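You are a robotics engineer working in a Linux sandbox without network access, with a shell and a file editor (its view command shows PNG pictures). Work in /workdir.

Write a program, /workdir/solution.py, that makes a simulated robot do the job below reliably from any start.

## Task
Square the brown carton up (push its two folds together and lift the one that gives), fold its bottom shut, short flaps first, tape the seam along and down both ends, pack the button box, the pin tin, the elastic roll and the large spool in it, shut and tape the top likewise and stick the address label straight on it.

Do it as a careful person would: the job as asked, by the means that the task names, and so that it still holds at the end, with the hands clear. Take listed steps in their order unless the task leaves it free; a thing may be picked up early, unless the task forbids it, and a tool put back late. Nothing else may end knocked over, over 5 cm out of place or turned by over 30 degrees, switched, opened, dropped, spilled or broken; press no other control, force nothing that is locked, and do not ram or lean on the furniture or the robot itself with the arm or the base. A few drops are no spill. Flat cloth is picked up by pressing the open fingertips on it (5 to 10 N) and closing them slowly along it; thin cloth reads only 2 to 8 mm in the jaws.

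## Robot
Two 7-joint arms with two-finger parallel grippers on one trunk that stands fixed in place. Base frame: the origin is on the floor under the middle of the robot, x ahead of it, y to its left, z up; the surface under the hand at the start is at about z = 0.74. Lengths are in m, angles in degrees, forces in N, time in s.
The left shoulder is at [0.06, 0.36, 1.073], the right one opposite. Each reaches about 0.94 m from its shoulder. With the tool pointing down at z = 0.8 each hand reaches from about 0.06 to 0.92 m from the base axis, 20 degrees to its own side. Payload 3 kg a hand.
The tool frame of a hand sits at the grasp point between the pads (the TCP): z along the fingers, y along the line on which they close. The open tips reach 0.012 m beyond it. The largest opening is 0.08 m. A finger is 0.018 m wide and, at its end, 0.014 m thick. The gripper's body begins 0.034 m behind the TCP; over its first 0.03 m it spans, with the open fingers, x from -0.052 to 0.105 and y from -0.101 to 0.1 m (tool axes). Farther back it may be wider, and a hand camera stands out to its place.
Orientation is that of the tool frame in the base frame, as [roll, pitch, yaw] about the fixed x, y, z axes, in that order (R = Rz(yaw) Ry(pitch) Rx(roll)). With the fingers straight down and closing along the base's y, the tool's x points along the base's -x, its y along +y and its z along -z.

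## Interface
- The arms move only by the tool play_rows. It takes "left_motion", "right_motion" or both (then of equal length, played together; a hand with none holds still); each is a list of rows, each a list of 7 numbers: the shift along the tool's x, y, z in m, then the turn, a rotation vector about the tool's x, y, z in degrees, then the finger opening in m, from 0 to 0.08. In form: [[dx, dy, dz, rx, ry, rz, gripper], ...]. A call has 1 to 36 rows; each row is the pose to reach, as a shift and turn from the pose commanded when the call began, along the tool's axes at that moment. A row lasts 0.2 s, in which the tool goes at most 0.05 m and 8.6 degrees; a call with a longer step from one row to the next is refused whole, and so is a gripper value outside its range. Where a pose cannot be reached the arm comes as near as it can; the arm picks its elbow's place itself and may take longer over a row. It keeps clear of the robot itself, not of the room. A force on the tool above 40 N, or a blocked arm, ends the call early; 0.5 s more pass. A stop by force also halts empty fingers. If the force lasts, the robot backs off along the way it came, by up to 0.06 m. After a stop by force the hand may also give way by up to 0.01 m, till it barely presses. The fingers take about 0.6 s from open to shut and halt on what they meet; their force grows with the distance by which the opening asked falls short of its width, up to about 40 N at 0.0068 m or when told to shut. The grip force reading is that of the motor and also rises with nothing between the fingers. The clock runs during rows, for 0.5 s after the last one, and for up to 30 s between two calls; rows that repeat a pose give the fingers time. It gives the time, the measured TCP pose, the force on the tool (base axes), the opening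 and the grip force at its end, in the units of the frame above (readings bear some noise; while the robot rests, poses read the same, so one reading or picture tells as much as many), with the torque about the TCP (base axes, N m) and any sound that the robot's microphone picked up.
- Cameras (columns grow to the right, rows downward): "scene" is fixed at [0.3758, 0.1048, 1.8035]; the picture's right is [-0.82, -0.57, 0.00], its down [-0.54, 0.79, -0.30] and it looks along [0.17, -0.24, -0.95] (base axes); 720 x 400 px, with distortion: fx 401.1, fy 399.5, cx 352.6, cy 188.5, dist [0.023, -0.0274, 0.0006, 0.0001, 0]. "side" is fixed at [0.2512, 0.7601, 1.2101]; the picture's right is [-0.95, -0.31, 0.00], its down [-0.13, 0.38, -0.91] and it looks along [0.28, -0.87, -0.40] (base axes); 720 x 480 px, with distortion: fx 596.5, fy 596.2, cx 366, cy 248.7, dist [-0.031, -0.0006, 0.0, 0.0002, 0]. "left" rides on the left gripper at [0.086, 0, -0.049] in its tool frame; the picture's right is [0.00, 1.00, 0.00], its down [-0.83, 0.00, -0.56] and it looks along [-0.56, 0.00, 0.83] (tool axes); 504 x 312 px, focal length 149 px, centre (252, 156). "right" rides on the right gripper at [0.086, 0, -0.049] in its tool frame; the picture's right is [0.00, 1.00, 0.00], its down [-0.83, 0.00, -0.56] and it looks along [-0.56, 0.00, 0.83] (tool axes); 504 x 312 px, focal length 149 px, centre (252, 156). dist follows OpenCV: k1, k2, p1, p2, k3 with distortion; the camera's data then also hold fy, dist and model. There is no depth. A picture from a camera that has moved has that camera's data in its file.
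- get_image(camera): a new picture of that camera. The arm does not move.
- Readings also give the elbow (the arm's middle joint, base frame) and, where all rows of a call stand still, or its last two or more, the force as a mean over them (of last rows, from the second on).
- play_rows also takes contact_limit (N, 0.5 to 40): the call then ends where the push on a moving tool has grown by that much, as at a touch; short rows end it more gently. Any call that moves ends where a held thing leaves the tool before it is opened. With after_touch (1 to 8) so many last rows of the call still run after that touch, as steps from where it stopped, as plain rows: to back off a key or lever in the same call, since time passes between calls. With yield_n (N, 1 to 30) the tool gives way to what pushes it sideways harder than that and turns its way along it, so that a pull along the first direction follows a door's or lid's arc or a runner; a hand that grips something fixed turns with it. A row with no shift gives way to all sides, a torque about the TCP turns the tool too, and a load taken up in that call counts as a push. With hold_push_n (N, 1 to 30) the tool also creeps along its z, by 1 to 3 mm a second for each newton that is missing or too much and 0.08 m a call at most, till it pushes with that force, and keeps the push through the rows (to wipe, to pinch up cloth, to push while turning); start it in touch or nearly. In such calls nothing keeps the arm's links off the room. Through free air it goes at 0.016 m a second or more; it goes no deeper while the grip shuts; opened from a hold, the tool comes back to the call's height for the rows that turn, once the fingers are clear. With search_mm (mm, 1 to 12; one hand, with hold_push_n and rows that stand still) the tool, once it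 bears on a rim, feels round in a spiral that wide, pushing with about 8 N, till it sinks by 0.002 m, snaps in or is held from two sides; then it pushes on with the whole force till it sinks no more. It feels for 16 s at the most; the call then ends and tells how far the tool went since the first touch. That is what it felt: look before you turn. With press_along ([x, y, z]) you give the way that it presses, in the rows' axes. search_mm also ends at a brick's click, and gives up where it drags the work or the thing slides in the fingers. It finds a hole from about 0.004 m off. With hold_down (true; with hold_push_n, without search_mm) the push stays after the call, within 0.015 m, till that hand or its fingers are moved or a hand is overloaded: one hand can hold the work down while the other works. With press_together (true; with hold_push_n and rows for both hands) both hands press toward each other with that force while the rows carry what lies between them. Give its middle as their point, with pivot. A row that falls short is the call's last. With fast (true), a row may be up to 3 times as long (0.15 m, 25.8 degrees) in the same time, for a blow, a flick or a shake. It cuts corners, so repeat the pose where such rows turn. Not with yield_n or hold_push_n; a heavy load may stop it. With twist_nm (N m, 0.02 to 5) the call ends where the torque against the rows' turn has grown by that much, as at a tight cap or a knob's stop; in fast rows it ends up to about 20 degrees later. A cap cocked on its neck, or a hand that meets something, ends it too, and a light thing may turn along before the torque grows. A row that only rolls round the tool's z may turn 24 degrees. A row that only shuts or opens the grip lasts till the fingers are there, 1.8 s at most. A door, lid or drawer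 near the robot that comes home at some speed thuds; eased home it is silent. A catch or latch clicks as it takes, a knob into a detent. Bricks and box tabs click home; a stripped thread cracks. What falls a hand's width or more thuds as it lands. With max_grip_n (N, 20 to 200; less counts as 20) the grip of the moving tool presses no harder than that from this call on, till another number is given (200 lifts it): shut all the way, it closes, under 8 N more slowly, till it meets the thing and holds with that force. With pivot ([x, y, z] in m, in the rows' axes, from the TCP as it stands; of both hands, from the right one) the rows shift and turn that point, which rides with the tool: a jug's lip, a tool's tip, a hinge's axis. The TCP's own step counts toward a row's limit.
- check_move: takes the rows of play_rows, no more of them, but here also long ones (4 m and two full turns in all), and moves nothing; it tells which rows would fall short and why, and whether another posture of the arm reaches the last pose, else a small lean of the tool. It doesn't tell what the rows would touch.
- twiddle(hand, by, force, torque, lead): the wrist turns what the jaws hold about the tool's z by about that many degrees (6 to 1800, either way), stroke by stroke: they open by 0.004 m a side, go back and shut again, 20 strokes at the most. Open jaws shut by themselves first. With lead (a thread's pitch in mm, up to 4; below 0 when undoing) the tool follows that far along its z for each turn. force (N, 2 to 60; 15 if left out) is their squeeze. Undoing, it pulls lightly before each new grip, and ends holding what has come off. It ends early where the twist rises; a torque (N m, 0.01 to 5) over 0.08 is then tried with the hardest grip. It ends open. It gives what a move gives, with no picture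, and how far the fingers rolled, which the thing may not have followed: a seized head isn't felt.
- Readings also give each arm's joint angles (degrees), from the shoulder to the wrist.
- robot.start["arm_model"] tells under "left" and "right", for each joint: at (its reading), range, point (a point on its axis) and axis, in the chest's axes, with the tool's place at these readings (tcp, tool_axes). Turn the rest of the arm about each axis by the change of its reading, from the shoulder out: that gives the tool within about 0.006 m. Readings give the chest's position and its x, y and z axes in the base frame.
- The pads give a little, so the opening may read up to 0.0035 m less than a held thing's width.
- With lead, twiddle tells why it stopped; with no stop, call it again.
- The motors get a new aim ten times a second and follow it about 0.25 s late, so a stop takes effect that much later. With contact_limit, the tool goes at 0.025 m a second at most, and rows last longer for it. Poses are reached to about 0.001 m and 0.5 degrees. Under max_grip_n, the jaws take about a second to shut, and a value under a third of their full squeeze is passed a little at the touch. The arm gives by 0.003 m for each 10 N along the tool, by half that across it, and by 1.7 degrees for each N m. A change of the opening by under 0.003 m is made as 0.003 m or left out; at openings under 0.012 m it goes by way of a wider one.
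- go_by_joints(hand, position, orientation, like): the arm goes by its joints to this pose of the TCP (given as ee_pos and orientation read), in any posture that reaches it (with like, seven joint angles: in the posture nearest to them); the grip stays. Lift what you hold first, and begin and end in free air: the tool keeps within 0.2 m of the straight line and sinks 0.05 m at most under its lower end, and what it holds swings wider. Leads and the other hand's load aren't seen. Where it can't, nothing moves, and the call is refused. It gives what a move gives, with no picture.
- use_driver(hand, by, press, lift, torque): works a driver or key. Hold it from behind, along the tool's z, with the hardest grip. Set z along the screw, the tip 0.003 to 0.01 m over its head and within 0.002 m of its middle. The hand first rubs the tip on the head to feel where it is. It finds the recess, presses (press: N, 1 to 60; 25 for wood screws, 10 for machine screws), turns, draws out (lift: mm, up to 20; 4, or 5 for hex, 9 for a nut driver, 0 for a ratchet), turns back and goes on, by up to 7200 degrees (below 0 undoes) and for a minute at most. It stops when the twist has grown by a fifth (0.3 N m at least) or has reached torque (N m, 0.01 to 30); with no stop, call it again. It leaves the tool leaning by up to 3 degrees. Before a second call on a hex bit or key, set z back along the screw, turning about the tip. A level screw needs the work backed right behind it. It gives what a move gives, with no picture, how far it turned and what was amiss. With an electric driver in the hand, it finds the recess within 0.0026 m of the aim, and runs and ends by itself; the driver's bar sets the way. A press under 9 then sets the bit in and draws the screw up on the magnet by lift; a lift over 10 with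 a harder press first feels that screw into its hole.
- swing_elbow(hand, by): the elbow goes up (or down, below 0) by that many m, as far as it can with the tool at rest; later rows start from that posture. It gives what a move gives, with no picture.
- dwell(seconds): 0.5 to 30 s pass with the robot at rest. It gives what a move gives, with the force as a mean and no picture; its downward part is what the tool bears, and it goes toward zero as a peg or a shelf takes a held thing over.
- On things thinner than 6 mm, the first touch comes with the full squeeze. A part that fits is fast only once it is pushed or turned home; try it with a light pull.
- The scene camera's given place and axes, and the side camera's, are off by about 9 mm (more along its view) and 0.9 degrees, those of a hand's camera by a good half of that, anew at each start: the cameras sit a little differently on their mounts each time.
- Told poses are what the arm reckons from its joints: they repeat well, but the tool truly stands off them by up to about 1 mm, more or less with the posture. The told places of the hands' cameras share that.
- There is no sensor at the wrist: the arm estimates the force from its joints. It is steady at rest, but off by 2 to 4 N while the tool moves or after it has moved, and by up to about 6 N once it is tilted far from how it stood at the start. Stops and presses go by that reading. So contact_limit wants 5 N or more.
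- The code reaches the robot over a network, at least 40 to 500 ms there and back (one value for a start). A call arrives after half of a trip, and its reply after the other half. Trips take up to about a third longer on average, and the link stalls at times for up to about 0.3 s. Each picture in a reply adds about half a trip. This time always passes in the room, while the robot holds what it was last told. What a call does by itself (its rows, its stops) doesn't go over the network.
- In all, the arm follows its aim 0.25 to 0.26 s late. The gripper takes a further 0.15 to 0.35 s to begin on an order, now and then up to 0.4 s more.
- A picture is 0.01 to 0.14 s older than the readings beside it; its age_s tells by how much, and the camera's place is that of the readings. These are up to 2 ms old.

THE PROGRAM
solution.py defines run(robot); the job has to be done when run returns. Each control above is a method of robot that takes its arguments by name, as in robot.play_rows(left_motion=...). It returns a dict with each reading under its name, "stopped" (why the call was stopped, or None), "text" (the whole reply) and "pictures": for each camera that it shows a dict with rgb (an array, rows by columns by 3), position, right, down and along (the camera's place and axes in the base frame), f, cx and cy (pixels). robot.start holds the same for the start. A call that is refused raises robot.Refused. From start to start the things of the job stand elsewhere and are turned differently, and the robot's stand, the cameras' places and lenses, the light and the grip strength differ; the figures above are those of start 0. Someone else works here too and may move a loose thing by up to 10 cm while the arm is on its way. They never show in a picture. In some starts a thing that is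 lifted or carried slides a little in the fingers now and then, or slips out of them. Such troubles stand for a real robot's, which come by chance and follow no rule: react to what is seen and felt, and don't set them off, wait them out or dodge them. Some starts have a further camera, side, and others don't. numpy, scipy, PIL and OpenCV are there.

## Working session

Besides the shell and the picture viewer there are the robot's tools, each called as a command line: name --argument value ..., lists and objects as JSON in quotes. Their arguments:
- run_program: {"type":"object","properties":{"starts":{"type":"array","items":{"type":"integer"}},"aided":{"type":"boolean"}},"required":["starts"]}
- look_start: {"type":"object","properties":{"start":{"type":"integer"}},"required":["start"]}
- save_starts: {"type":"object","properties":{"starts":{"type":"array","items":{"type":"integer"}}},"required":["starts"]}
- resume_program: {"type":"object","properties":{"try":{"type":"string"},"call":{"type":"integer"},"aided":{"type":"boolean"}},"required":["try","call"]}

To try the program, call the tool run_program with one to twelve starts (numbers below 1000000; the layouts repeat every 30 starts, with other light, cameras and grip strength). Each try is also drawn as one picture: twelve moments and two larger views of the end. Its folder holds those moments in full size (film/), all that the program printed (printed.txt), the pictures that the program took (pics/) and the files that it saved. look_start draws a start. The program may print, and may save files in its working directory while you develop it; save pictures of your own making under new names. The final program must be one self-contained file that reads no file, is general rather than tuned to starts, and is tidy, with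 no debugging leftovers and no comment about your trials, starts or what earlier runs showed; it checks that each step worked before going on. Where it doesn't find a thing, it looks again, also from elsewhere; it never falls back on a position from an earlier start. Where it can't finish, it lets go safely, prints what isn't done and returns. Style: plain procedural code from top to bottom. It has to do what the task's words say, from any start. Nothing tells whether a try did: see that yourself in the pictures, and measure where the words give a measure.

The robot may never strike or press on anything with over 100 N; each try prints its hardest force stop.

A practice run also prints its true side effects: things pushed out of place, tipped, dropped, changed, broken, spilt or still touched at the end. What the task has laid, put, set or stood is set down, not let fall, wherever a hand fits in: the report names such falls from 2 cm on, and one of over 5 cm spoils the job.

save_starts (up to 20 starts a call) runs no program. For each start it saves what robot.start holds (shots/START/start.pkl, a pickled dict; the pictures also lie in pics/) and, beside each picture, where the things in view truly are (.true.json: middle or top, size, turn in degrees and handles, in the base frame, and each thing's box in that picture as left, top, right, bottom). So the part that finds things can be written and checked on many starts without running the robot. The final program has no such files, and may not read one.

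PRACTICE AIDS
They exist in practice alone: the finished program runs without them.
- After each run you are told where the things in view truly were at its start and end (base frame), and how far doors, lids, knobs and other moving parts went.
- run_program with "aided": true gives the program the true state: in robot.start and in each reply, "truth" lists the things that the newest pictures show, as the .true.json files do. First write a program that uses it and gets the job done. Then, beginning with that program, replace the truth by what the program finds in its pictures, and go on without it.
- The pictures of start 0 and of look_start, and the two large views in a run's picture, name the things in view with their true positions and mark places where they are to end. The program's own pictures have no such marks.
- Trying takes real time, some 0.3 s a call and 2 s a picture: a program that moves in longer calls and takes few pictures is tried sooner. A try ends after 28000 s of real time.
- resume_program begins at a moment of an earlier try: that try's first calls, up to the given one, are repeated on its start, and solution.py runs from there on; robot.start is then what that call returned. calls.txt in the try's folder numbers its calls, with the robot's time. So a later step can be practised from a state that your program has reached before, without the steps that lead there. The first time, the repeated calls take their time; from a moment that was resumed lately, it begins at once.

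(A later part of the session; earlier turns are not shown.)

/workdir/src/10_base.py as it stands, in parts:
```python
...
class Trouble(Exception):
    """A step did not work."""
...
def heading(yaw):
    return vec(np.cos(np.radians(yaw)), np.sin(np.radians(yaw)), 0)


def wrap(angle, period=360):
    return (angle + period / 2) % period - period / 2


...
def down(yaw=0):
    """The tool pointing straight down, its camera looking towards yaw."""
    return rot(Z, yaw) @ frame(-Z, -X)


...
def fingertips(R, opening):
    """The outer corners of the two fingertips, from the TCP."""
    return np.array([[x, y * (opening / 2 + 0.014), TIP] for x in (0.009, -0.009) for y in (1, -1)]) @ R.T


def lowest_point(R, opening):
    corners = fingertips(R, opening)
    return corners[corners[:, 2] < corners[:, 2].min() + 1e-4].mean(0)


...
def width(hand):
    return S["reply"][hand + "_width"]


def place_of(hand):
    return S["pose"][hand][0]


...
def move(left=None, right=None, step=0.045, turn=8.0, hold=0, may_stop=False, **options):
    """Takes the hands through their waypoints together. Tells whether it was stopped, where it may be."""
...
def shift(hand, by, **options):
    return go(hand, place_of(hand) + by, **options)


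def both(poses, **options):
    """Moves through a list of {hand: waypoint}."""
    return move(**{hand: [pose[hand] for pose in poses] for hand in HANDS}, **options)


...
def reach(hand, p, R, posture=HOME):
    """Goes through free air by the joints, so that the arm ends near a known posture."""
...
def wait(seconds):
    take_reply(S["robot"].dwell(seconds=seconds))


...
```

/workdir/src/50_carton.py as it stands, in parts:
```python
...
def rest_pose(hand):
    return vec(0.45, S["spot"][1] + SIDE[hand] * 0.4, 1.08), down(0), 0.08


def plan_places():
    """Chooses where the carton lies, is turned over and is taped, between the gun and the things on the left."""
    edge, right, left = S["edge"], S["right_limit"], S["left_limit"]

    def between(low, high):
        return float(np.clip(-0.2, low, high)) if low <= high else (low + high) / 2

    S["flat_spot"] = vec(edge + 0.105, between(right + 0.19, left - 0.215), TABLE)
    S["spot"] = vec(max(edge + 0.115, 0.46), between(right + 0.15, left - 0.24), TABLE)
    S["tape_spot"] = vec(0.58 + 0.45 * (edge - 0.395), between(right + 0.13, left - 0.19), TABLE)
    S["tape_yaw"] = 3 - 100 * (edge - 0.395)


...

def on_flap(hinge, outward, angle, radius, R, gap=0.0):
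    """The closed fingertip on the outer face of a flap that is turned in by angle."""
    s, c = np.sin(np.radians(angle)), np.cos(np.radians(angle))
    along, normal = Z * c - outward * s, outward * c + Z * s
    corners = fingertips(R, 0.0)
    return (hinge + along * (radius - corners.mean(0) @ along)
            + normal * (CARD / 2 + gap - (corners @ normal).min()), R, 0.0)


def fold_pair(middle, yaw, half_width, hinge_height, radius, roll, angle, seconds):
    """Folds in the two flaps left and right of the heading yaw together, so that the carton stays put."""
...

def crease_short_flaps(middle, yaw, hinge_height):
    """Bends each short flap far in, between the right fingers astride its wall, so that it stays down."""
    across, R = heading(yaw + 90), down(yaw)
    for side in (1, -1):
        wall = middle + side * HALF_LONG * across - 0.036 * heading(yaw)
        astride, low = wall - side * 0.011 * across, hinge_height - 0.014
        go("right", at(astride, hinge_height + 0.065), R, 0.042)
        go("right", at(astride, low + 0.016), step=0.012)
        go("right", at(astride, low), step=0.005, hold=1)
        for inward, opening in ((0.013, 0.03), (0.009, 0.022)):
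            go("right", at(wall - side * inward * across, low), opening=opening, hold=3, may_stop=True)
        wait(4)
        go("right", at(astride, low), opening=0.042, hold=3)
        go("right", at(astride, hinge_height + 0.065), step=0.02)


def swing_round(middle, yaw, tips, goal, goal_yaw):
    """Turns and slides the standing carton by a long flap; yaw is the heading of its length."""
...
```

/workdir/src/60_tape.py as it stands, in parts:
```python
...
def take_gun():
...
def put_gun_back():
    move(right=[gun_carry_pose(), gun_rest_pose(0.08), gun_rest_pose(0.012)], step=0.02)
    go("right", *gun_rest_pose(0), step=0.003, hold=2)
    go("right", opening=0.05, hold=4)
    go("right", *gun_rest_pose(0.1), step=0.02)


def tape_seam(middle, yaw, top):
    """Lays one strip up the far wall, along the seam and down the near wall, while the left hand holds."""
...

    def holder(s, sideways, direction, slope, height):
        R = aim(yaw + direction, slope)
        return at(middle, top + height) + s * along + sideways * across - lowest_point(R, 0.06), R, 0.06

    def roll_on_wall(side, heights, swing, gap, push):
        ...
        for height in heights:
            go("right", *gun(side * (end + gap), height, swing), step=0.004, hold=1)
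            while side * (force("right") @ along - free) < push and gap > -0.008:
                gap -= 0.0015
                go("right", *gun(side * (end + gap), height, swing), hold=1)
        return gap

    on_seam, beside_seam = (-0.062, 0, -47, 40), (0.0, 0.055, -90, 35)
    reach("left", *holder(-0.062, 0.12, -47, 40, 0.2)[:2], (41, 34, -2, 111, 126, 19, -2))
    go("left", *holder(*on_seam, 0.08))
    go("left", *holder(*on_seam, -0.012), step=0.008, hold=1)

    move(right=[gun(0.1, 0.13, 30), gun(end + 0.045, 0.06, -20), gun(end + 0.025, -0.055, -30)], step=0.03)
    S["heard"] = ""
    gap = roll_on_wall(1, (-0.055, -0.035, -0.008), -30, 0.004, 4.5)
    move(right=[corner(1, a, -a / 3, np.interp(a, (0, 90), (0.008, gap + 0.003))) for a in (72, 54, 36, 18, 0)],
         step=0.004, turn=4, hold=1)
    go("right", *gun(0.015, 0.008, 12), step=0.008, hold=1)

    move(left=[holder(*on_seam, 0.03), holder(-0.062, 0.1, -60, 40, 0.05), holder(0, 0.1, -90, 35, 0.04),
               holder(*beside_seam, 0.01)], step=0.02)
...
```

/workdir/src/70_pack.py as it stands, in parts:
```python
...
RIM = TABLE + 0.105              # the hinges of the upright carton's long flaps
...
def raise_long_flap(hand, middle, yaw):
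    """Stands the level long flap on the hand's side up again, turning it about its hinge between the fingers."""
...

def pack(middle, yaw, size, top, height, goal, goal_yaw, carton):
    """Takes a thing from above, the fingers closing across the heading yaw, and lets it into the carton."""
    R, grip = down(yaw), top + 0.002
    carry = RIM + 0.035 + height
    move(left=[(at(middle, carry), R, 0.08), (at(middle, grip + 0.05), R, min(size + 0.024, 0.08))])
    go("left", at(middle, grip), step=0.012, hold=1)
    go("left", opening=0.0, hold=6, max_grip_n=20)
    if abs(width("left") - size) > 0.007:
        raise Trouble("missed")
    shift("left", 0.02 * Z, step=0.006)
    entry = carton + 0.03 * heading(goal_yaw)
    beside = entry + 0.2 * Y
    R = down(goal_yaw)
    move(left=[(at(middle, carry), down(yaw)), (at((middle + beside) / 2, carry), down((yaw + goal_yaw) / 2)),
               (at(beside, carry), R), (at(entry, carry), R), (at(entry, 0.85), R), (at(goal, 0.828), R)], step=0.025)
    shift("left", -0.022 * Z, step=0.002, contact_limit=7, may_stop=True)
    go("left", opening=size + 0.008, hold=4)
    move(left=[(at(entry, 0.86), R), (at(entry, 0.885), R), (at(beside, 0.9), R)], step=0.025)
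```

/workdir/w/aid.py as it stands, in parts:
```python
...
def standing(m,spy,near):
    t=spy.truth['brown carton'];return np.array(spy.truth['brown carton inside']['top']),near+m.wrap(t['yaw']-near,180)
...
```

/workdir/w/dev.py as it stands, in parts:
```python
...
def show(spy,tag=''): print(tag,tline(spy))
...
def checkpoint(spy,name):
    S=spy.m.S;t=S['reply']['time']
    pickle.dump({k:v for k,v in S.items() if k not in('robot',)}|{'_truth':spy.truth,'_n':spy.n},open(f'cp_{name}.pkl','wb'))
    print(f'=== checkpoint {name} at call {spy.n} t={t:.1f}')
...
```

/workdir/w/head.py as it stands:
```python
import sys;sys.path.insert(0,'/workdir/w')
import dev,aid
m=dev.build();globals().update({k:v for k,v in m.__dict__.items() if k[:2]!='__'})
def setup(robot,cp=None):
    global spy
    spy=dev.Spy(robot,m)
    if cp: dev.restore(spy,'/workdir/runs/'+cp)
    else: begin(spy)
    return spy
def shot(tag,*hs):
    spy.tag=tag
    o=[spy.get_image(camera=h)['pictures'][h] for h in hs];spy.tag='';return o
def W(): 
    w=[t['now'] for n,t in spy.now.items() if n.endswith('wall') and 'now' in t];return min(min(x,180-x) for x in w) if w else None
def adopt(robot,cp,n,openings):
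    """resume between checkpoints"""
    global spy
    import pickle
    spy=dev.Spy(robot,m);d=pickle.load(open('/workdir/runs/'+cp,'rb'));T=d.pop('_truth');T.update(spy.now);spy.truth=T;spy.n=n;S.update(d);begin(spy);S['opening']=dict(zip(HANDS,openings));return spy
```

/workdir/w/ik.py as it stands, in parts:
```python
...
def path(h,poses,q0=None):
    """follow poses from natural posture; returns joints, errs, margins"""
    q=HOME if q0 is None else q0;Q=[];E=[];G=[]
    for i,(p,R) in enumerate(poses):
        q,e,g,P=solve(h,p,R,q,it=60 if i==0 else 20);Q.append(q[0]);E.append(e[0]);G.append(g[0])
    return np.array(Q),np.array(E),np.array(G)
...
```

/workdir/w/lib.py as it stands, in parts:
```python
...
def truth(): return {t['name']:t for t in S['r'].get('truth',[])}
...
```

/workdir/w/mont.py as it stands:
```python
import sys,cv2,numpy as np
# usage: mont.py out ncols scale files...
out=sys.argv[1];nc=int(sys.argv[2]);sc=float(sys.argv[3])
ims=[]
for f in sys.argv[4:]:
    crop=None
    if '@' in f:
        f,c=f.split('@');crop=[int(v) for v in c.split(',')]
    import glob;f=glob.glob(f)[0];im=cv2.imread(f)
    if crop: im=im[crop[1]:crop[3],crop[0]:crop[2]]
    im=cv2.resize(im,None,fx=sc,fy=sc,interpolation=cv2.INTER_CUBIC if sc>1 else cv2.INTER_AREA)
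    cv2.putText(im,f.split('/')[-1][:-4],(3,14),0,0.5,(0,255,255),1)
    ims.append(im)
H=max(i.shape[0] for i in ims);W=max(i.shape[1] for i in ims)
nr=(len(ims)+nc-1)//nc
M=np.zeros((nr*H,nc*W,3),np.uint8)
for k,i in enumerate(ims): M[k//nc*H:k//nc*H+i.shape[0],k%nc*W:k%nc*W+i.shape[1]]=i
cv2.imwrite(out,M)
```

```bash
cd /workdir; cat runs/067_start0/log.txt | cut -c1-400 | tail -5; grep fold_pair runs/056_start0/log.txt | tail -4 | cut -c1-330; python3 w/mont.py w/a.png 2 1 runs/067_start0/film/11* runs/067_start0/p*creased.png
```

```text
#213 t=569 swing_round:398 R[ 0.577 -0.127 0.901] F[-1 1 1] w40.1 j[ 29 17 -5 124 2 39 19] e1.35  C[0.576,-0.127,0.792] 3/90 Bf=90 Bl=90 Tb=-13 Tl=83 Tr=78 Wb=91 Wl=89 Wr=89
#214 t=570 swing_round:399 R[ 0.576 -0.128 0.96 ] F[ 0 -1 0] w40.1 j[ 29 11 -5 122 2 47 20] e1.37  C[0.576,-0.127,0.792] 3/90 Bf=90 Bl=90 Tb=-13 Tl=83 Tr=78 Wb=91 Wl=89 Wr=89
#215 t=573 reach:206 R[ 0.45 -0.63 1.08] F[0 1 1] w40.1 j[-16 -14 -18 132 -4 62 -31] e1.40  C[0.576,-0.127,0.792] 3/90 Tb=-13 Tl=83
#216 t=577 fold_pair:365 L[ 0.574 -0.09 0.907] F[ 0 -1 3] w0.0 j[ 36 29 -1 110 92 40 -127] e1.31 R[ 0.585 -0.307 0.905] F[1 1 3] w0.0 j[ 6 22 -17 122 63 74 -144] e1.34  C[0.576,-0.127,0.792] 3/90 Bb=90 Bf=90 Tb=-13 Tl=83 Tr=78 Wb=91 Wl=89 Wr=89
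#217 t=580 fold_pair:366 L[ 0.587 -0.126 0.903] F[-1 4 5] w0.0 j[ 38 34 0 103 92 37 -125] e1.29 R[ 0.587 -0.272 0.9 ] F[ 1 -2 3] w0.0 j[ 8 21 -14 124 66 69 -143] e1.34 !! stopped in row 15 (left hand): the force on the tool passed its limit at 47 N (the readings are from after the stop); the commanded pose is now the measured one C[0.576,-0.123,0.793] 3/90 Bb=90 Bf=90 Tb=11 Tf=19 Tl=83 Tr=78 Wb=91
#59 t=144 fold_pair:331 L[ 0.579 -0.091 0.975] F[-1 1 3] w0.0 j[ -3 30 44 112 67 25 -114] e1.32 R[ 0.59 -0.308 0.973] F[1 1 3] w0.0 j[ 105 -35 -109 125 26 55 -116] e1.32  C[0.581,-0.127,0.861] -177/90 Bl=85 Br=86 Wb=93 Wl=87 Wr=87
#60 t=152 fold_pair:332 L[ 0.584 -0.173 0.928] F[-2 1 14] w0.0 j[ 8 44 42 100 62 17 -111] e1.26 R[ 0.587 -0.225 0.927] F[ 0 2 24] w0.0 j[ 116 -40 -112 129 28 42 -116] e1.29  C[0.579,-0.129,0.861] -178/90 Bb=90 Bf=90 Bl=90 Br=90 Tb=2 Wb=91 Wl=89 Wr=89
#61 t=154 fold_pair:332 L[ 0.584 -0.173 0.928] F[-2 1 14] w0.0 j[ 8 44 42 100 62 17 -111] e1.26 R[ 0.587 -0.225 0.927] F[ 0 1 23] w0.0 j[ 116 -40 -112 129 28 42 -116] e1.29  C[0.579,-0.129,0.861] -178/90 Bb=90 Bf=90 Bl=90 Br=90 Tb=2 Wb=91 Wl=89 Wr=89
#62 t=157 fold_pair:333 L[ 0.578 -0.07 1.064] F[0 0 2] w0.0 j[ -7 17 44 114 64 34 -104] e1.36 R[ 0.591 -0.328 1.064] F[1 2 3] w0.0 j[ 94 -28 -99 121 29 66 -112] e1.35  C[0.579,-0.128,0.861] -177/90 Bb=52 Bf=52 Bl=88 Br=88 Tb=2 Wb=91 Wl=89 Wr=89
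```

View /workdir/w/a.png

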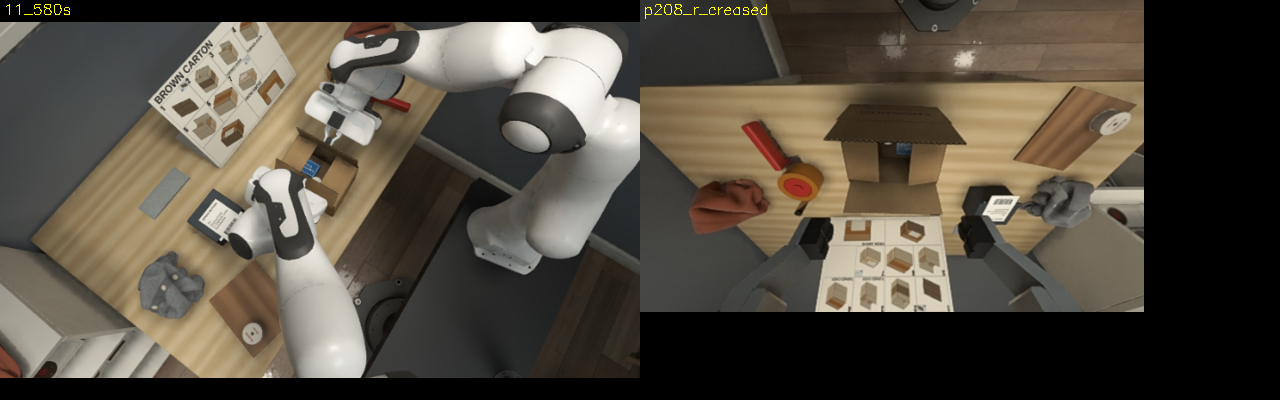

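```bash
cd /workdir; grep crease runs/056_start0/log.txt | cut -c1-260; sed -n '139,147p' runs/063_start0/calls.txt | cut -c1-200;  sed -n '139,147p' runs/067_start0/calls.txt | cut -c1-200; grep -n "^#14[0-7]" runs/063_start0/log.txt | cut -c1-200
```

```text
#35 t=91 crease_short_flaps:342 R[ 0.475 -0.138 0.973] F[0 1 1] w41.5 j[ 27 -5 1 140 0 45 28] e1.40  C[0.439,-0.228,0.861] -90/90 Bl=52 Br=52 Wb=90 Wl=90 Wr=90
#36 t=93 crease_short_flaps:343 R[ 0.475 -0.137 0.912] F[-1 0 5] w41.5 j[ 27 2 1 143 0 35 29] e1.39  C[0.443,-0.224,0.861] -89/90 Bl=106 Br=52 Wb=93 Wl=87
#37 t=95 crease_short_flaps:344 R[ 0.475 -0.138 0.896] F[-1 -2 8] w41.8 j[ 27 4 1 143 0 33 29] e1.38  C[0.443,-0.224,0.861] -89/90 Bl=126 Br=52 Wb=93 Wl=87
#38 t=96 crease_short_flaps:346 R[ 0.475 -0.138 0.896] F[1 0 5] w30.9 j[ 27 4 1 143 0 33 29] e1.38  C[0.445,-0.226,0.861] -88/90 Bl=132 Br=52 Wb=93 Wl=87
#39 t=98 crease_short_flaps:346 R[ 0.475 -0.136 0.896] F[ 0 -1 1] w22.1 j[ 27 4 1 143 0 33 29] e1.38 !! stopped in row 4 (right hand): the held thing left the tool; the commanded pose is now the measured one C[0.444,-0.227,0.861] -88/90 Bf=2 Bl=143 Br=52 Wb=93
#40 t=102 crease_short_flaps:347  C[0.444,-0.227,0.861] -88/90 Bf=2 Bl=143 Br=52 Wb=93 Wl=87
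#41 t=104 crease_short_flaps:348 R[ 0.476 -0.138 0.896] F[-3 1 4] w42.2 j[ 27 4 1 143 -1 33 29] e1.38  C[0.445,-0.229,0.861] -88/90 Bf=2 Bl=131 Br=52 Wb=93 Wl=87
#42 t=105 crease_short_flaps:349 R[ 0.475 -0.138 0.973] F[ 0 0 -1] w42.2 j[ 27 -5 1 141 0 44 28] e1.39  C[0.444,-0.226,0.861] -88/90 Bl=104 Br=52 Wb=93 Wl=87 Wr=87
#43 t=108 crease_short_flaps:342 R[ 0.476 -0.319 0.972] F[-1 1 -1] w42.2 j[ 16 -14 -10 150 -4 44 8] e1.40  C[0.444,-0.226,0.861] -88/90 Bl=104 Br=52 Wb=93 Wl=87 Wr=87
#44 t=109 crease_short_flaps:343 R[ 0.476 -0.32 0.911] F[-1 0 6] w42.2 j[ 16 -6 -11 153 -2 33 7] e1.39  C[0.444,-0.23,0.861] -88/90 Bl=85 Br=108 Wb=93 Wr=87
#45 t=111 crease_short_flaps:344 R[ 0.476 -0.319 0.895] F[0 0 6] w42.2 j[ 16 -3 -11 153 -1 30 6] e1.39  C[0.444,-0.23,0.861] -88/90 Bl=85 Br=130 Wb=93 Wr=87
#46 t=112 crease_short_flaps:346 R[ 0.475 -0.318 0.894] F[ 0 -2 3] w31.3 j[ 16 -3 -11 153 -1 30 6] e1.39  C[0.443,-0.23,0.861] -87/90 Bl=85 Br=134 Wb=93 Wr=87
#47 t=114 crease_short_flaps:346 R[ 0.475 -0.322 0.894] F[1 1 2] w22.4 j[ 16 -3 -11 153 -1 30 6] e1.39  C[0.443,-0.229,0.861] -87/90 Bl=85 Br=145 Wb=93 Wr=87
#48 t=118 crease_short_flaps:347  C[0.443,-0.229,0.861] -87/90 Bl=85 Br=145 Wb=93 Wr=87
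#49 t=120 crease_short_flaps:348 R[ 0.476 -0.319 0.895] F[2 0 3] w42.2 j[ 16 -3 -11 153 0 30 6] e1.39  C[0.443,-0.228,0.861] -87/90 Bl=85 Br=132 Wb=93 Wr=87
#50 t=121 crease_short_flaps:349 R[ 0.475 -0.32 0.973] F[-1 0 -1] w42.2 j[ 15 -14 -10 150 -3 44 8] e1.40  C[0.441,-0.237,0.861] -86/90 Bl=85 Br=86 Wb=93 Wl=87 Wr=87
139 384.0 s play_rows
140 385.4 s play_rows
141 387.3 s play_rows
142 390.5 s play_rows
143 391.9 s play_rows
144 398.9 s play_rows
145 400.7 s play_rows
146 402.7 s play_rows
147 405.8 s play_rows
139 384.0 s play_rows
140 385.4 s play_rows
141 387.3 s play_rows
142 390.5 s play_rows
143 391.9 s play_rows
144 398.9 s play_rows
145 400.7 s play_rows
146 402.7 s play_rows
147 405.8 s play_rows
26:#140 t=385 pack:536 L[0.473 0.267 0.821] F[-2 0 3] w79.9 j[ 0 11 11 151 -5 18 -164] e1.37  C[0.513,-0.161,0.792] -1/90 Tb=-89 Tf=-87 Wb=91
27:#141 t=387 pack:537 L[0.473 0.267 0.771] F[0 0 3] w79.9 j[ 3 20 7 149 -11 11 -160] e1.34  C[0.513,-0.161,0.792] -1/90 Tb=-89 Tf=-87 Wb=91
28:#142 t=390 pack:538 L[0.473 0.267 0.771] F[0 0 3] w53.0 j[ 3 20 7 149 -11 11 -160] e1.34  C[0.513,-0.161,0.792] -1/90 Tb=-89 Tf=-87 Wb=91
29:#143 t=392 pack:541 L[0.473 0.267 0.79 ] F[-1 -1 0] w53.0 j[ 1 17 9 150 -9 14 -161] e1.35  C[0.513,-0.161,0.792] -1/90 Tb=-89 Tf=-87 Wb=91
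30:#144 t=399 pack:545 L[ 0.467 -0.256 0.828] F[0 2 0] w53.0 j[ 41 53 21 77 -20 53 -114] e1.20  C[0.511,-0.163,0.792] 0/90 Bb=90 Bf=90 Bl=90 Br=90 Tb=-89 Tf=-86 Wb=91 Wl=89
31:#145 t=401 pack:547 L[ 0.468 -0.258 0.825] F[0 2 2] w53.0 j[ 41 54 21 76 -20 53 -114] e1.20 !! stopped in row 6 (left hand): the force on the tool changed by as much as was asked; the commanded pos
32:#146 t=403 pack:548 L[ 0.468 -0.257 0.825] F[-1 2 3] w61.9 j[ 41 54 21 76 -20 53 -114] e1.20  C[0.51,-0.167,0.798] 0/92 Bb=90 Bf=90 Bl=90 Br=90 Tb=-89 Tf=-86 Wb=91 Wl=89
33:#147 t=406 pack:549 L[ 0.483 -0.032 0.901] F[-1 -1 2] w62.2 j[ 17 20 26 121 -14 42 -129] e1.34  C[0.508,-0.168,0.792] 1/90 Bb=90 Bf=90 Bl=90 Br=90 Tf=-86 Wl=89 Wr=89
```

```bash
cd /workdir; python3 - <<'E'
s=open('src/70_pack.py').read()
i=s.index('def pack(')
s=s[:i]+'''def pack(middle, yaw, size, top, height, goal, goal_yaw, carton):
    """Takes a thing from above, the fingers closing across the heading yaw, and lets it into the carton."""
    R, grip = down(yaw), top + 0.002
    carry = RIM + 0.04 + height
    move(left=[(at(middle, carry), R, 0.08), (at(middle, grip + 0.05), R, min(size + 0.024, 0.08))])
    go("left", at(middle, grip), step=0.012, hold=1)
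    go("left", opening=0.0, hold=6, max_grip_n=20)
    if abs(width("left") - size) > 0.007:
        raise Trouble("missed")
    shift("left", 0.02 * Z, step=0.006)
    entry = carton + 0.7 * (goal - carton)
    beside = entry + 0.2 * Y
    R = down(goal_yaw)
    move(left=[(at(middle, carry), down(yaw)), (at(beside, carry), R), (at(entry, carry), R)], step=0.025)
    move(left=[(at(entry, 0.86), R), (at(goal, 0.835), R)], step=0.012)
    shift("left", -0.03 * Z, step=0.003, contact_limit=7, may_stop=True)
    go("left", opening=size + 0.006, hold=4)
    move(left=[(at(entry, 0.86), R), (at(entry, 0.9), R), (at(beside, 0.92), R)], step=0.025)
'''
open('src/70_pack.py','w').write(s)
s=open('src/50_carton.py').read()
s=s.replace("((0.013, 0.03), (0.009, 0.022))","((0.013, 0.03), (0.007, 0.018))").replace("        wait(4)\n","        wait(1.5)\n")
open('src/50_carton.py','w').write(s)
E
cat > solution.py <<'E'
import sys;sys.path.insert(0,'/workdir/w')
from head import *
def run(robot):
    spy=setup(robot,'063_start0/cp_spread.pkl')
    reach('right',*rest_pose('right')[:2])
    for n,size,h,e,off,gy in(('button box',0.048,0.024,0.021,(0.040,0.012),0),('pin tin',0.044,0.02,0.018,(-0.044,0.014),-180),('elastic roll',0.054,0.024,0,(-0.001,-0.021),-45),('large spool',0.04,0.056,0,(-0.001,0.029),-45)):
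        for k in range(2):
            t=spy.truth[n];c,yaw=aid.standing(m,spy,0);u=heading(yaw);v=heading(yaw+90);print(n,c,yaw)
            sz=size if t['tilt']<20 else h;py=wrap(t['yaw']+45,180)-45 if e else -45
            try:
                pack(np.array(t['centre'])-e*heading(py),py,sz,t['foot_top_z'][1],t['foot_top_z'][1]-t['foot_top_z'][0],c+off[0]*u+off[1]*v,yaw+gy,c);break
            except Trouble as e_:
                print(e_);go('left',at(place_of('left'),1.0),None,0.08);go('left',vec(0.42,0.0,1.05),down(0));shot('slip','left')
        print(n,spy.truth[n]['centre'],spy.truth[n]['tilt'])
    go('left',at(c,1.05)-0.08*X,down(0),0.08,max_grip_n=200);shot('packed','left');dev.checkpoint(spy,'packed')
    c,yaw=aid.standing(m,spy,0)
    raise_long_flap('left',c,yaw);reach('left',*rest_pose('left')[:2])
    c,yaw=aid.standing(m,spy,0)
    raise_long_flap('right',c,yaw);dev.show(spy)
    c,yaw=aid.standing(m,spy,0)
    swing_round(c,yaw,0.915,S['spot'],90)
    reach('right',*rest_pose('right')[:2])
    c,yaw=aid.standing(m,spy,90);fold_pair(c,yaw-90,HALF_LONG,0.841,0.045,0,105,0.5)
    reach('left',*rest_pose('left')[:2]);dev.checkpoint(spy,'short')
    c,yaw=aid.standing(m,spy,90);crease_short_flaps(c,yaw-90,0.841);dev.show(spy);dev.checkpoint(spy,'creased')
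    c,yaw=aid.standing(m,spy,90);go('right',at(c,1.05)-0.08*X,down(0),0.08);shot('creased','right')
    swing_round(c,yaw,0.915,S['tape_spot'],S['tape_yaw']);dev.show(spy)
    reach('right',*rest_pose('right')[:2])
    c,yaw=aid.standing(m,spy,0)
    fold_pair(c,yaw,HALF_SHORT,0.845,0.055,90,98,1);dev.show(spy);dev.checkpoint(spy,'folded')
    reach('left',*rest_pose('left')[:2])
    take_gun();dev.checkpoint(spy,'gun')
    c,yaw=aid.standing(m,spy,0)
    tape_seam(c,yaw,0.847);dev.show(spy);dev.checkpoint(spy,'taped')
    put_gun_back();dev.checkpoint(spy,'back')
    reach('left',*rest_pose('left')[:2])
    go('right',at(c,1.05)-0.08*X,down(0),0.08);shot('taped','right')
    go('right',at(c,1.0)+0.14*X,down(180));shot('far','right')
    reach('right',*rest_pose('right')[:2]);dev.checkpoint(spy,'looked')
E
```

```text
(no output)
```

resume_program --try "063_start0" --call 121 --aided true

```text
start 0: the program ran to its end; ended at 715 s after 150 calls; force stops 0; side effects: button box was let fall 3 cm into its place; pin tin was let fall 2 cm into its place; elastic roll was let fall 4 cm into its place; picture: runs/068_start0/film.png
truly, at the start (base frame, m): brown carton middle [0.58, -0.15, 0.742], turned -90.0 degrees; button box middle [0.453, 0.183, 0.76], turned -11.0 degrees; brown carton inside top [0.535, -0.15, 0.813], turned -90.0 degrees; pin tin middle [0.554, 0.158, 0.758], turned -19.0 degrees; elastic roll middle [0.474, 0.268, 0.76], turned -14.0 degrees; large spool middle [0.575, 0.244, 0.776], turned -14.0 degrees; address label middle [0.719, 0.07, 0.815], turned -90.0 degrees; notions board middle [0.514, 0.213, 0.744], turned -14.0 degrees; grey cardigan middle [0.745, 0.309, 0.768], its own corners (two of the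 hem, then the upper outer ends) [[0.753, 0.383, 0.743], [0.815, 0.23, 0.743], [0.744, 0.255, 0.745], [0.688, 0.311, 0.742]], the middle of its top edge [0.802, 0.337, 0.742], 16% lying open; brown carton back top flap middle [0.666, -0.29, 0.751], turned to 0.0 degrees (shut 90.0, open 0.0); brown carton back wall middle [0.58, -0.29, 0.751], turned to 178.0 degrees (shut 90.0, open 0.0); brown carton back bottom flap middle [0.494, -0.29, 0.751], turned to 0.0 degrees (shut 90.0, open 0.0); label feeder middle [0.745, 0.07, 0.777], turned -90.0 degrees; brown carton front top flap middle [0.666, -0.15, 0.742], turned to 0.0 degrees (shut 90.0, open 0.0); brown carton left top flap middle [0.662, -0.12, 0.748], turned to 0.0 degrees (shut 90.0, open 0.0); brown carton left wall middle [0.58, -0.12, 0.748], turned to 2.0 degrees (shut 90.0, open 0.0)
truly, at the end (base frame, m): brown carton middle [0.649, -0.112, 0.792], turned 2.0 degrees; button box middle [0.71, -0.169, 0.76], turned 2.0 degrees; pin tin middle [0.584, -0.175, 0.758], turned -178.0 degrees; elastic roll middle [0.652, -0.209, 0.756], turned -11.0 degrees; large spool middle [0.648, -0.155, 0.772], turned -10.0 degrees; address label middle [0.719, 0.07, 0.815], turned -90.0 degrees; notions board middle [0.514, 0.213, 0.744], turned -14.0 degrees; red tape gun middle [0.613, -0.52, 0.769], turned 10.0 degrees; brown carton front top flap middle [0.649, -0.106, 0.878], turned to -9.0 degrees (shut 90.0, open 0.0); orange shorts middle [0.725, -0.744, 0.782], its own corners (two of the hem, then the upper outer ends) [[0.677, -0.717, 0.741], [0.712, -0.801, 0.741], [0.763, -0.769, 0.744], [0.762, -0.719, 0.741]], the middle of its top edge [0.799, -0.725, 0.742], 19% lying open; label feeder middle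 [0.745, 0.07, 0.777], turned -90.0 degrees; grey cardigan middle [0.745, 0.309, 0.768], its own corners (two of the hem, then the upper outer ends) [[0.753, 0.383, 0.743], [0.815, 0.23, 0.743], [0.744, 0.255, 0.745], [0.688, 0.311, 0.742]], the middle of its top edge [0.802, 0.337, 0.742], 16% lying open; brown carton left top flap middle [0.586, -0.186, 0.843], turned to 84.2 degrees (shut 90.0, open 0.0)
truly, parts that move: brown carton back top flap turns from 90 (shut) to 0 (open) degrees: 0 at the start, -154.8 to 90.3 on the way, 2.8 at the end; brown carton back wall turns from 90 (shut) to 0 (open) degrees: 178 at the start, 90.7 to 178 on the way, 90.7 at the end; brown carton back bottom flap turns from 90 (shut) to 0 (open) degrees: 0 at the start, 0 to 90 on the way, 89.5 at the end; brown carton front top flap turns from 90 (shut) to 0 (open) degrees: 0 at the start, -149.1 to 90.3 on the way, -9 at the end; brown carton left top flap turns from 90 (shut) to 0 (open) degrees: 0 at the start, 0 to 147.5 on the way, 84.2 at the end; brown carton left wall turns from 90 (shut) to 0 (open) degrees: 2 at the start, 2 to 89.3 on the way, 89.3 at the end; brown carton right top flap turns from 90 (shut) to 0 (open) degrees: -0 at the start, -0 to 150.6 on the way, 85.9 at the end; brown carton right wall turns from 90 (shut) to 0 (open) degrees: 88.7 at the start, 88.7 to 89.3 on the way, 89.3 at the end
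button box [ 0.508 -0.231  0.748] -1.0
button box [0.569, -0.219, 0.759] 0
pin tin [ 0.508 -0.231  0.748] -1.0
pin tin [0.446, -0.216, 0.757] 0
elastic roll [ 0.508 -0.231  0.748] -1.0
elastic roll [0.506, -0.251, 0.757] 4
large spool [ 0.508 -0.232  0.748] -1.0
large spool [0.507, -0.202, 0.772] 0
=== checkpoint packed at call 160 t=439.4
 C[0.51,-0.158,0.792] -1/90 Bb=90 Br=90 Tb=-12 Tf=-12 Wb=91 Wl=89 Wr=89
=== checkpoint short at call 190 t=520.3
 C[0.436,-0.235,0.792] 91/90 Bb=90 Bf=90 Bl=90 Tb=-12 Tf=2 Tl=84 Tr=86 Wb=91 Wl=89
=== checkpoint creased at call 206 t=548.2
 C[0.575,-0.127,0.792] 3/90 Bf=90 Bl=90 Tb=-12 Tl=84 Tr=86 Wb=91 Wl=89 Wr=89
 C[0.576,-0.132,0.792] 3/90 Bb=90 Bf=90 Tb=20 Tf=22 Tl=84 Tr=86 Wb=91 Wl=89 Wr=89
=== checkpoint folded at call 218 t=583.3
=== checkpoint gun at call 225 t=602.3
 C[0.649,-0.112,0.792] 2/90 Bf=90 Bl=90 Tb=3 Tf=-9 Tl=84 Tr=86 Wb=91 Wl=89
=== checkpoint taped at call 260 t=686.5
=== checkpoint back at call 264 t=699.3
=== checkpoint looked at call 271 t=714.5
```

```bash
cd /workdir; grep -n "fold_pair\|swing_round" runs/068_start0/log.txt | tail -5 | cut -c1-330
cat > solution.py <<'E'
import sys;sys.path.insert(0,'/workdir/w')
from head import *
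def run(robot):
    spy=setup(robot,'068_start0/cp_folded.pkl')
    for t in (4,10,25):
        c,yaw=aid.standing(m,spy,0)
        fold_pair(c,yaw,HALF_SHORT,0.845,0.055,90,98,t);dev.show(spy,t)
    wait(20);dev.show(spy,'later');dev.checkpoint(spy,'folded')
E
```

```text
90:#213 t=565 swing_round:398 R[ 0.576 -0.127 0.901] F[-1 2 0] w40.1 j[ 36 17 -12 124 5 40 18] e1.35  C[0.575,-0.127,0.792] 3/90 Bf=90 Bl=90 Tb=-12 Tl=84 Tr=86 Wb=91 Wl=89 Wr=89
91:#214 t=566 swing_round:399 R[ 0.576 -0.127 0.961] F[ 0 0 -1] w40.1 j[ 36 11 -12 122 3 48 19] e1.37  C[0.575,-0.127,0.792] 3/90 Bf=90 Bl=90 Tb=-12 Tl=84 Tr=86 Wb=91 Wl=89 Wr=89
93:#216 t=574 fold_pair:365 L[ 0.573 -0.091 0.907] F[0 0 3] w0.0 j[ 38 29 -2 110 92 41 -127] e1.31 R[ 0.584 -0.308 0.907] F[1 1 4] w0.0 j[ 6 21 -16 123 63 73 -143] e1.34  C[0.575,-0.127,0.792] 3/90 Bb=90 Bf=90 Tb=-12 Tl=84 Tr=86 Wb=91 Wl=89 Wr=89
94:#217 t=580 fold_pair:366 L[ 0.577 -0.175 0.858] F[-1 0 12] w0.0 j[ 41 43 1 95 95 35 -126] e1.25 R[ 0.58 -0.225 0.858] F[ 1 2 16] w0.0 j[ 10 26 -10 124 72 65 -146] e1.32  C[0.576,-0.132,0.792] 3/90 Bb=90 Bf=90 Tb=90 Tf=90 Tl=90 Tr=90 Wb=91 Wl=89 Wr=89
95:#218 t=583 fold_pair:367 L[ 0.572 -0.072 0.997] F[-2 0 2] w0.0 j[ 36 18 -2 114 83 42 -117] e1.35 R[ 0.584 -0.328 0.997] F[2 2 2] w0.0 j[ 3 12 -17 122 56 79 -135] e1.37  C[0.576,-0.132,0.792] 3/90 Bb=90 Bf=90 Tb=20 Tf=22 Tl=84 Tr=86 Wb=91 Wl=89 Wr=89
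```

resume_program --try "068_start0" --call 218 --aided true

```text
start 0: the program ran to its end; ended at 674 s after 17 calls; force stops 0; side effects: button box was let fall 4 cm into its place; pin tin was let fall 3 cm into its place; elastic roll was let fall 4 cm into its place; picture: runs/069_start0/film.png
truly, at the start (base frame, m): brown carton middle [0.58, -0.15, 0.742], turned -90.0 degrees; button box middle [0.453, 0.183, 0.76], turned -11.0 degrees; brown carton inside top [0.535, -0.15, 0.813], turned -90.0 degrees; pin tin middle [0.554, 0.158, 0.758], turned -19.0 degrees; elastic roll middle [0.474, 0.268, 0.76], turned -14.0 degrees; large spool middle [0.575, 0.244, 0.776], turned -14.0 degrees; address label middle [0.719, 0.07, 0.815], turned -90.0 degrees; notions board middle [0.514, 0.213, 0.744], turned -14.0 degrees; grey cardigan middle [0.745, 0.309, 0.768], its own corners (two of the hem, then the upper outer ends) [[0.753, 0.383, 0.743], [0.815, 0.23, 0.743], [0.744, 0.255, 0.745], [0.688, 0.311, 0.742]], the middle of its top edge [0.802, 0.337, 0.742], 16% lying open; brown carton back top flap middle [0.666, -0.29, 0.751], turned to 0.0 degrees (shut 90.0, open 0.0); brown carton back wall middle [0.58, -0.29, 0.751], turned to 178.0 degrees (shut 90.0, open 0.0); brown carton back bottom flap middle [0.494, -0.29, 0.751], turned to 0.0 degrees (shut 90.0, open 0.0); label feeder middle [0.745, 0.07, 0.777], turned -90.0 degrees; brown carton front top flap middle [0.666, -0.15, 0.742], turned to 0.0 degrees (shut 90.0, open 0.0); brown carton left top flap middle [0.662, -0.12, 0.748], turned to 0.0 degrees (shut 90.0, open 0.0); brown carton left wall middle [0.58, -0.12, 0.748], turned to 2.0 degrees (shut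 90.0, open 0.0)
truly, at the end (base frame, m): brown carton middle [0.577, -0.127, 0.792], turned 3.0 degrees; button box middle [0.642, -0.184, 0.759], turned 3.0 degrees; pin tin middle [0.516, -0.19, 0.757], turned -177.0 degrees; elastic roll middle [0.581, -0.222, 0.756], turned -12.0 degrees; large spool middle [0.577, -0.171, 0.772], turned -12.0 degrees; address label middle [0.719, 0.07, 0.815], turned -90.0 degrees; brown carton back top flap middle [0.587, -0.253, 0.874], turned to 29.0 degrees (shut 90.0, open 0.0); brown carton front top flap middle [0.578, -0.145, 0.874], turned to 31.1 degrees (shut 90.0, open 0.0); brown carton left top flap middle [0.516, -0.201, 0.841], turned to 86.3 degrees (shut 90.0, open 0.0); brown carton back wall middle [0.588, -0.27, 0.792], turned to 91.3 degrees (shut 90.0, open 0.0); brown carton right top flap middle [0.649, -0.195, 0.841], turned to 86.3 degrees (shut 90.0, open 0.0); brown carton left wall middle [0.481, -0.204, 0.792], turned to 88.7 degrees (shut 90.0, open 0.0); brown carton back bottom flap middle [0.586, -0.234, 0.742], turned to 90.0 degrees (shut 90.0, open 0.0); brown carton front bottom flap middle [0.579, -0.162, 0.742], turned to 90.0 degrees (shut 90.0, open 0.0); brown carton right bottom flap middle [0.649, -0.195, 0.745], turned to 89.7 degrees (shut 90.0, open 0.0); red tape gun middle [0.61, -0.52, 0.769], turned 10.0 degrees
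truly, parts that move: brown carton back top flap turns from 90 (shut) to 0 (open) degrees: 0 at the start, -90 to 90.4 on the way, 29 at the end; brown carton back wall turns from 90 (shut) to 0 (open) degrees: 178 at the start, 91.3 to 178 on the way, 91.3 at the end; brown carton back bottom flap turns from 90 (shut) to 0 (open) degrees: 0 at the start, 0 to 90 on the way, 90 at the end; brown carton front top flap turns from 90 (shut) to 0 (open) degrees: 0 at the start, -89.7 to 90.4 on the way, 31.1 at the end; brown carton left top flap turns from 90 (shut) to 0 (open) degrees: 0 at the start, 0 to 148.8 on the way, 86.3 at the end; brown carton left wall turns from 90 (shut) to 0 (open) degrees: 2 at the start, 2 to 88.7 on the way, 88.7 at the end; brown carton right top flap turns from 90 (shut) to 0 (open) degrees: -0 at the start, -0 to 151.2 on the way, 86.3 at the end; brown carton right wall turns from 90 (shut) to 0 (open) degrees: 88.7 at the start, 88.7 to 88.7 on the way, 88.7 at the end
4 C[0.577,-0.126,0.792] 3/90 Bb=90 Bf=90 Tb=28 Tf=30 Tl=86 Tr=86 Wb=91 Wl=89 Wr=89
10 C[0.577,-0.126,0.792] 3/90 Bb=90 Bf=90 Tb=29 Tf=31 Tl=86 Tr=86 Wb=91 Wl=89 Wr=89
25 C[0.577,-0.127,0.792] 3/90 Bb=90 Bf=90 Tb=29 Tf=31 Tl=86 Tr=86 Wb=91 Wl=89 Wr=89
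later C[0.577,-0.127,0.792] 3/90 Bb=90 Bf=90 Tb=29 Tf=31 Tl=86 Tr=86 Wb=91 Wl=89 Wr=89
=== checkpoint folded at call 235 t=674.0
```

```bash
cd /workdir; python3 - <<'E'
s=open('src/50_carton.py').read()
i=s.index('def on_flap(');j=s.index('def crease_short_flaps')
s=s[:i]+'''def on_flap(hinge, outward, angle, radius, R, gap=0.0, opening=0.0):
    """The leading fingertip on the outer face of a flap that is turned in by angle, radius from its hinge."""
    s, c = np.sin(np.radians(angle)), np.cos(np.radians(angle))
    along, normal = Z * c - outward * s, outward * c + Z * s
    corners = fingertips(R, opening)
    leading = corners.mean(0) - np.sign(R[:, 1] @ outward) * opening / 2 * R[:, 1]
    return (hinge + along * (radius - leading @ along)
            + normal * (CARD / 2 + gap - (corners @ normal).min()), R, opening)


def fold_short_flaps(middle, yaw, hinge_height):
    """Folds in the two short flaps, left and right of the heading yaw, together, so that the carton stays put."""
    def pose(angle, gap=0.0, rise=0.0):
        poses = {}
        for hand in HANDS:
            outward = SIDE[hand] * heading(yaw + 90)
            R = rot(heading(yaw), -SIDE[hand] * 48) @ down(yaw)
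            poses[hand] = on_flap(at(middle, hinge_height + rise) + outward * HALF_LONG, outward, angle, 0.045, R, gap)
        return poses

    both([pose(0, 0.04, 0.09), pose(0, 0.02)])
    both([pose(a) for a in np.linspace(0, 105, 16)], step=0.007, hold=5)
    both([pose(a) for a in np.linspace(105, 40, 7)] + [pose(30, 0.02, 0.03), pose(0, 0.04, 0.09)], step=0.02)


def holding_pose(middle, yaw, top, along, across, direction, slope, height):
    """The left fingertips, spread, on the carton's top; direction and slope tell how the hand points."""
    R = aim(yaw + direction, slope)
    p = at(middle, top + height) + along * heading(yaw) + across * heading(yaw + 90)
    return p - lowest_point(R, 0.06), R, 0.06


def shut_long_flaps(middle, yaw, hinge_height):
    """Folds in both long flaps and leaves the left hand astride the seam, holding them down."""
    def pose(hand, angle, gap=0.0, rise=0.0):
        outward = SIDE[hand] * heading(yaw + 90)
        R = rot(heading(yaw), -SIDE[hand] * 55) @ down(yaw - SIDE[hand] * 90)
        hinge = at(middle, hinge_height + rise) + outward * HALF_SHORT + 0.025 * heading(yaw)
        return on_flap(hinge, outward, angle, 0.055, R, gap)

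    def poses(*values):
        return {hand: pose(hand, *values) for hand in HANDS}

    def sweep(angle, gap=0.0, rise=0.0):
        hinge = at(middle, hinge_height + rise) + HALF_SHORT * heading(yaw + 90) - 0.066 * heading(yaw)
        return on_flap(hinge, heading(yaw + 90), angle, 0.05, aim(yaw - 47, 40), gap, 0.06)

    both([poses(0, 0.05, 0.09), poses(0, 0.03)])
    both([poses(a) for a in np.linspace(0, 96, 16)], step=0.007, hold=10)
    move(left=[pose("left", a) for a in (80, 60, 40, 20)] + [pose("left", 0, 0.05, 0.1)], step=0.02)
    reach("left", *sweep(0, 0.04, 0.1)[:2], (41, 34, -2, 111, 126, 19, -2))
    move(left=[sweep(10, 0.02, 0.02), sweep(20, 0.005)])
    top = hinge_height + CARD / 2
    move(left=[sweep(a) for a in range(25, 90, 8)]
         + [holding_pose(middle, yaw, top, -0.062, v, -47, 40, h) for v, h in ((0.03, 0.002), (0, 0.002), (0, -0.01))],
         step=0.007, hold=1)
    move(right=[pose("right", 90, 0.02), pose("right", 0, 0.05, 0.1)], step=0.02)


'''+s[j:]
open('src/50_carton.py','w').write(s)
s=open('src/60_tape.py').read()
s=s.replace('''    def holder(s, sideways, direction, slope, height):
        R = aim(yaw + direction, slope)
        return at(middle, top + height) + s * along + sideways * across - lowest_point(R, 0.06), R, 0.06
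''','''    def holder(*values):
        return holding_pose(middle, yaw, top, *values)
''')
s=s.replace('''    reach("left", *holder(-0.062, 0.12, -47, 40, 0.2)[:2], (41, 34, -2, 111, 126, 19, -2))
    go("left", *holder(*on_seam, 0.08))
    go("left", *holder(*on_seam, -0.012), step=0.008, hold=1)

''','')
open('src/60_tape.py','w').write(s)
E
cat > solution.py <<'E'
import sys;sys.path.insert(0,'/workdir/w')
from head import *
def run(robot):
    spy=adopt(robot,'068_start0/cp_creased.pkl',215,(0.0,0.04))
    c,yaw=aid.standing(m,spy,0)
    shut_long_flaps(c,yaw,0.845);dev.show(spy);dev.checkpoint(spy,'folded')
    c,yaw=aid.standing(m,spy,0)
    reach('right',at(c,1.05)-0.08*X-0.13*Y,down(20));go('right',opening=0.08);shot('held','right','left')
    take_gun();dev.checkpoint(spy,'gun')
    c,yaw=aid.standing(m,spy,0)
    tape_seam(c,yaw,0.847);dev.show(spy);dev.checkpoint(spy,'taped')
    put_gun_back();dev.checkpoint(spy,'back')
    reach('left',*rest_pose('left')[:2])
    go('right',at(c,1.05)-0.08*X,down(0),0.08);shot('taped','right')
    go('right',at(c,1.0)+0.14*X,down(180));shot('far','right')
    reach('right',*rest_pose('right')[:2]);dev.checkpoint(spy,'looked')
E
```

```text
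(no output)
```

resume_program --try "068_start0" --call 215 --aided true

```text
start 0: the program crashed; ended at 617 s after 18 calls; force stops 0; side effects: np carton back top is still touched; np carton front top is still touched; button box was let fall 4 cm into its place; pin tin was let fall 3 cm into its place; elastic roll was let fall 4 cm into its place; picture: runs/070_start0/film.png
truly, at the start (base frame, m): brown carton middle [0.58, -0.15, 0.742], turned -90.0 degrees; button box middle [0.453, 0.183, 0.76], turned -11.0 degrees; brown carton inside top [0.535, -0.15, 0.813], turned -90.0 degrees; pin tin middle [0.554, 0.158, 0.758], turned -19.0 degrees; elastic roll middle [0.474, 0.268, 0.76], turned -14.0 degrees; large spool middle [0.575, 0.244, 0.776], turned -14.0 degrees; address label middle [0.719, 0.07, 0.815], turned -90.0 degrees; notions board middle [0.514, 0.213, 0.744], turned -14.0 degrees; grey cardigan middle [0.745, 0.309, 0.768], its own corners (two of the hem, then the upper outer ends) [[0.753, 0.383, 0.743], [0.815, 0.23, 0.743], [0.744, 0.255, 0.745], [0.688, 0.311, 0.742]], the middle of its top edge [0.802, 0.337, 0.742], 16% lying open; brown carton back top flap middle [0.666, -0.29, 0.751], turned to 0.0 degrees (shut 90.0, open 0.0); brown carton back wall middle [0.58, -0.29, 0.751], turned to 178.0 degrees (shut 90.0, open 0.0); brown carton back bottom flap middle [0.494, -0.29, 0.751], turned to 0.0 degrees (shut 90.0, open 0.0); label feeder middle [0.745, 0.07, 0.777], turned -90.0 degrees; brown carton front top flap middle [0.666, -0.15, 0.742], turned to 0.0 degrees (shut 90.0, open 0.0); brown carton left top flap middle [0.662, -0.12, 0.748], turned to 0.0 degrees (shut 90.0, open 0.0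); brown carton left wall middle [0.58, -0.12, 0.748], turned to 2.0 degrees (shut 90.0, open 0.0)
truly, at the end (base frame, m): brown carton middle [0.571, -0.125, 0.792], turned 8.0 degrees; button box middle [0.641, -0.179, 0.759], turned 8.0 degrees; brown carton inside top [0.582, -0.196, 0.748], turned 8.0 degrees; pin tin middle [0.516, -0.194, 0.757], turned -172.0 degrees; elastic roll middle [0.584, -0.222, 0.755], turned -7.0 degrees; large spool middle [0.575, -0.171, 0.771], turned -7.0 degrees; address label middle [0.719, 0.07, 0.815], turned -90.0 degrees; brown carton left top flap middle [0.518, -0.205, 0.839], turned to 89.5 degrees (shut 90.0, open 0.0); brown carton front top flap middle [0.576, -0.161, 0.845], turned to 87.3 degrees (shut 90.0, open 0.0); brown carton left wall middle [0.482, -0.211, 0.792], turned to 88.7 degrees (shut 90.0, open 0.0); brown carton back top flap middle [0.59, -0.232, 0.844], turned to 87.7 degrees (shut 90.0, open 0.0); brown carton back wall middle [0.595, -0.267, 0.792], turned to 91.3 degrees (shut 90.0, open 0.0); brown carton right top flap middle [0.649, -0.187, 0.839], turned to 89.6 degrees (shut 90.0, open 0.0); brown carton front bottom flap middle [0.576, -0.161, 0.742], turned to 90.0 degrees (shut 90.0, open 0.0); red tape gun middle [0.766, -0.146, 0.769], turned -99.0 degrees; label feeder middle [0.745, 0.07, 0.777], turned -90.0 degrees
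truly, parts that move: brown carton back top flap turns from 90 (shut) to 0 (open) degrees: 0 at the start, -90 to 90.4 on the way, 87.7 at the end; brown carton back wall turns from 90 (shut) to 0 (open) degrees: 178 at the start, 91.3 to 178 on the way, 91.3 at the end; brown carton back bottom flap turns from 90 (shut) to 0 (open) degrees: 0 at the start, 0 to 90 on the way, 90 at the end; brown carton front top flap turns from 90 (shut) to 0 (open) degrees: 0 at the start, -89.7 to 90.3 on the way, 87.3 at the end; brown carton left top flap turns from 90 (shut) to 0 (open) degrees: 0 at the start, 0 to 148.8 on the way, 89.5 at the end; brown carton left wall turns from 90 (shut) to 0 (open) degrees: 2 at the start, 2 to 88.7 on the way, 88.7 at the end; brown carton right top flap turns from 90 (shut) to 0 (open) degrees: -0 at the start, -0 to 151.2 on the way, 89.6 at the end; brown carton right wall turns from 90 (shut) to 0 (open) degrees: 88.7 at the start, 88.7 to 88.7 on the way, 88.7 at the end
 C[0.574,-0.13,0.792] 6/90 Bb=90 Bf=90 Bl=90 Tb=90 Tf=90 Tl=90 Tr=90 Wb=91 Wl=89
=== checkpoint folded at call 222 t=595.6
=== checkpoint gun at call 232 t=614.1
Traceback (most recent call last):
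  File "solution.py", line 11, in run
    tape_seam(c,yaw,0.847);dev.show(spy);dev.checkpoint(spy,'taped')
    ~~~~~~~~~^^^^^^^^^^^^^
  File "main", line 500, in tape_seam
  File "main", line 176, in move
m.Trouble: stopped in row 10 (right hand): the held thing left the tool; the commanded pose is now the measured one
```

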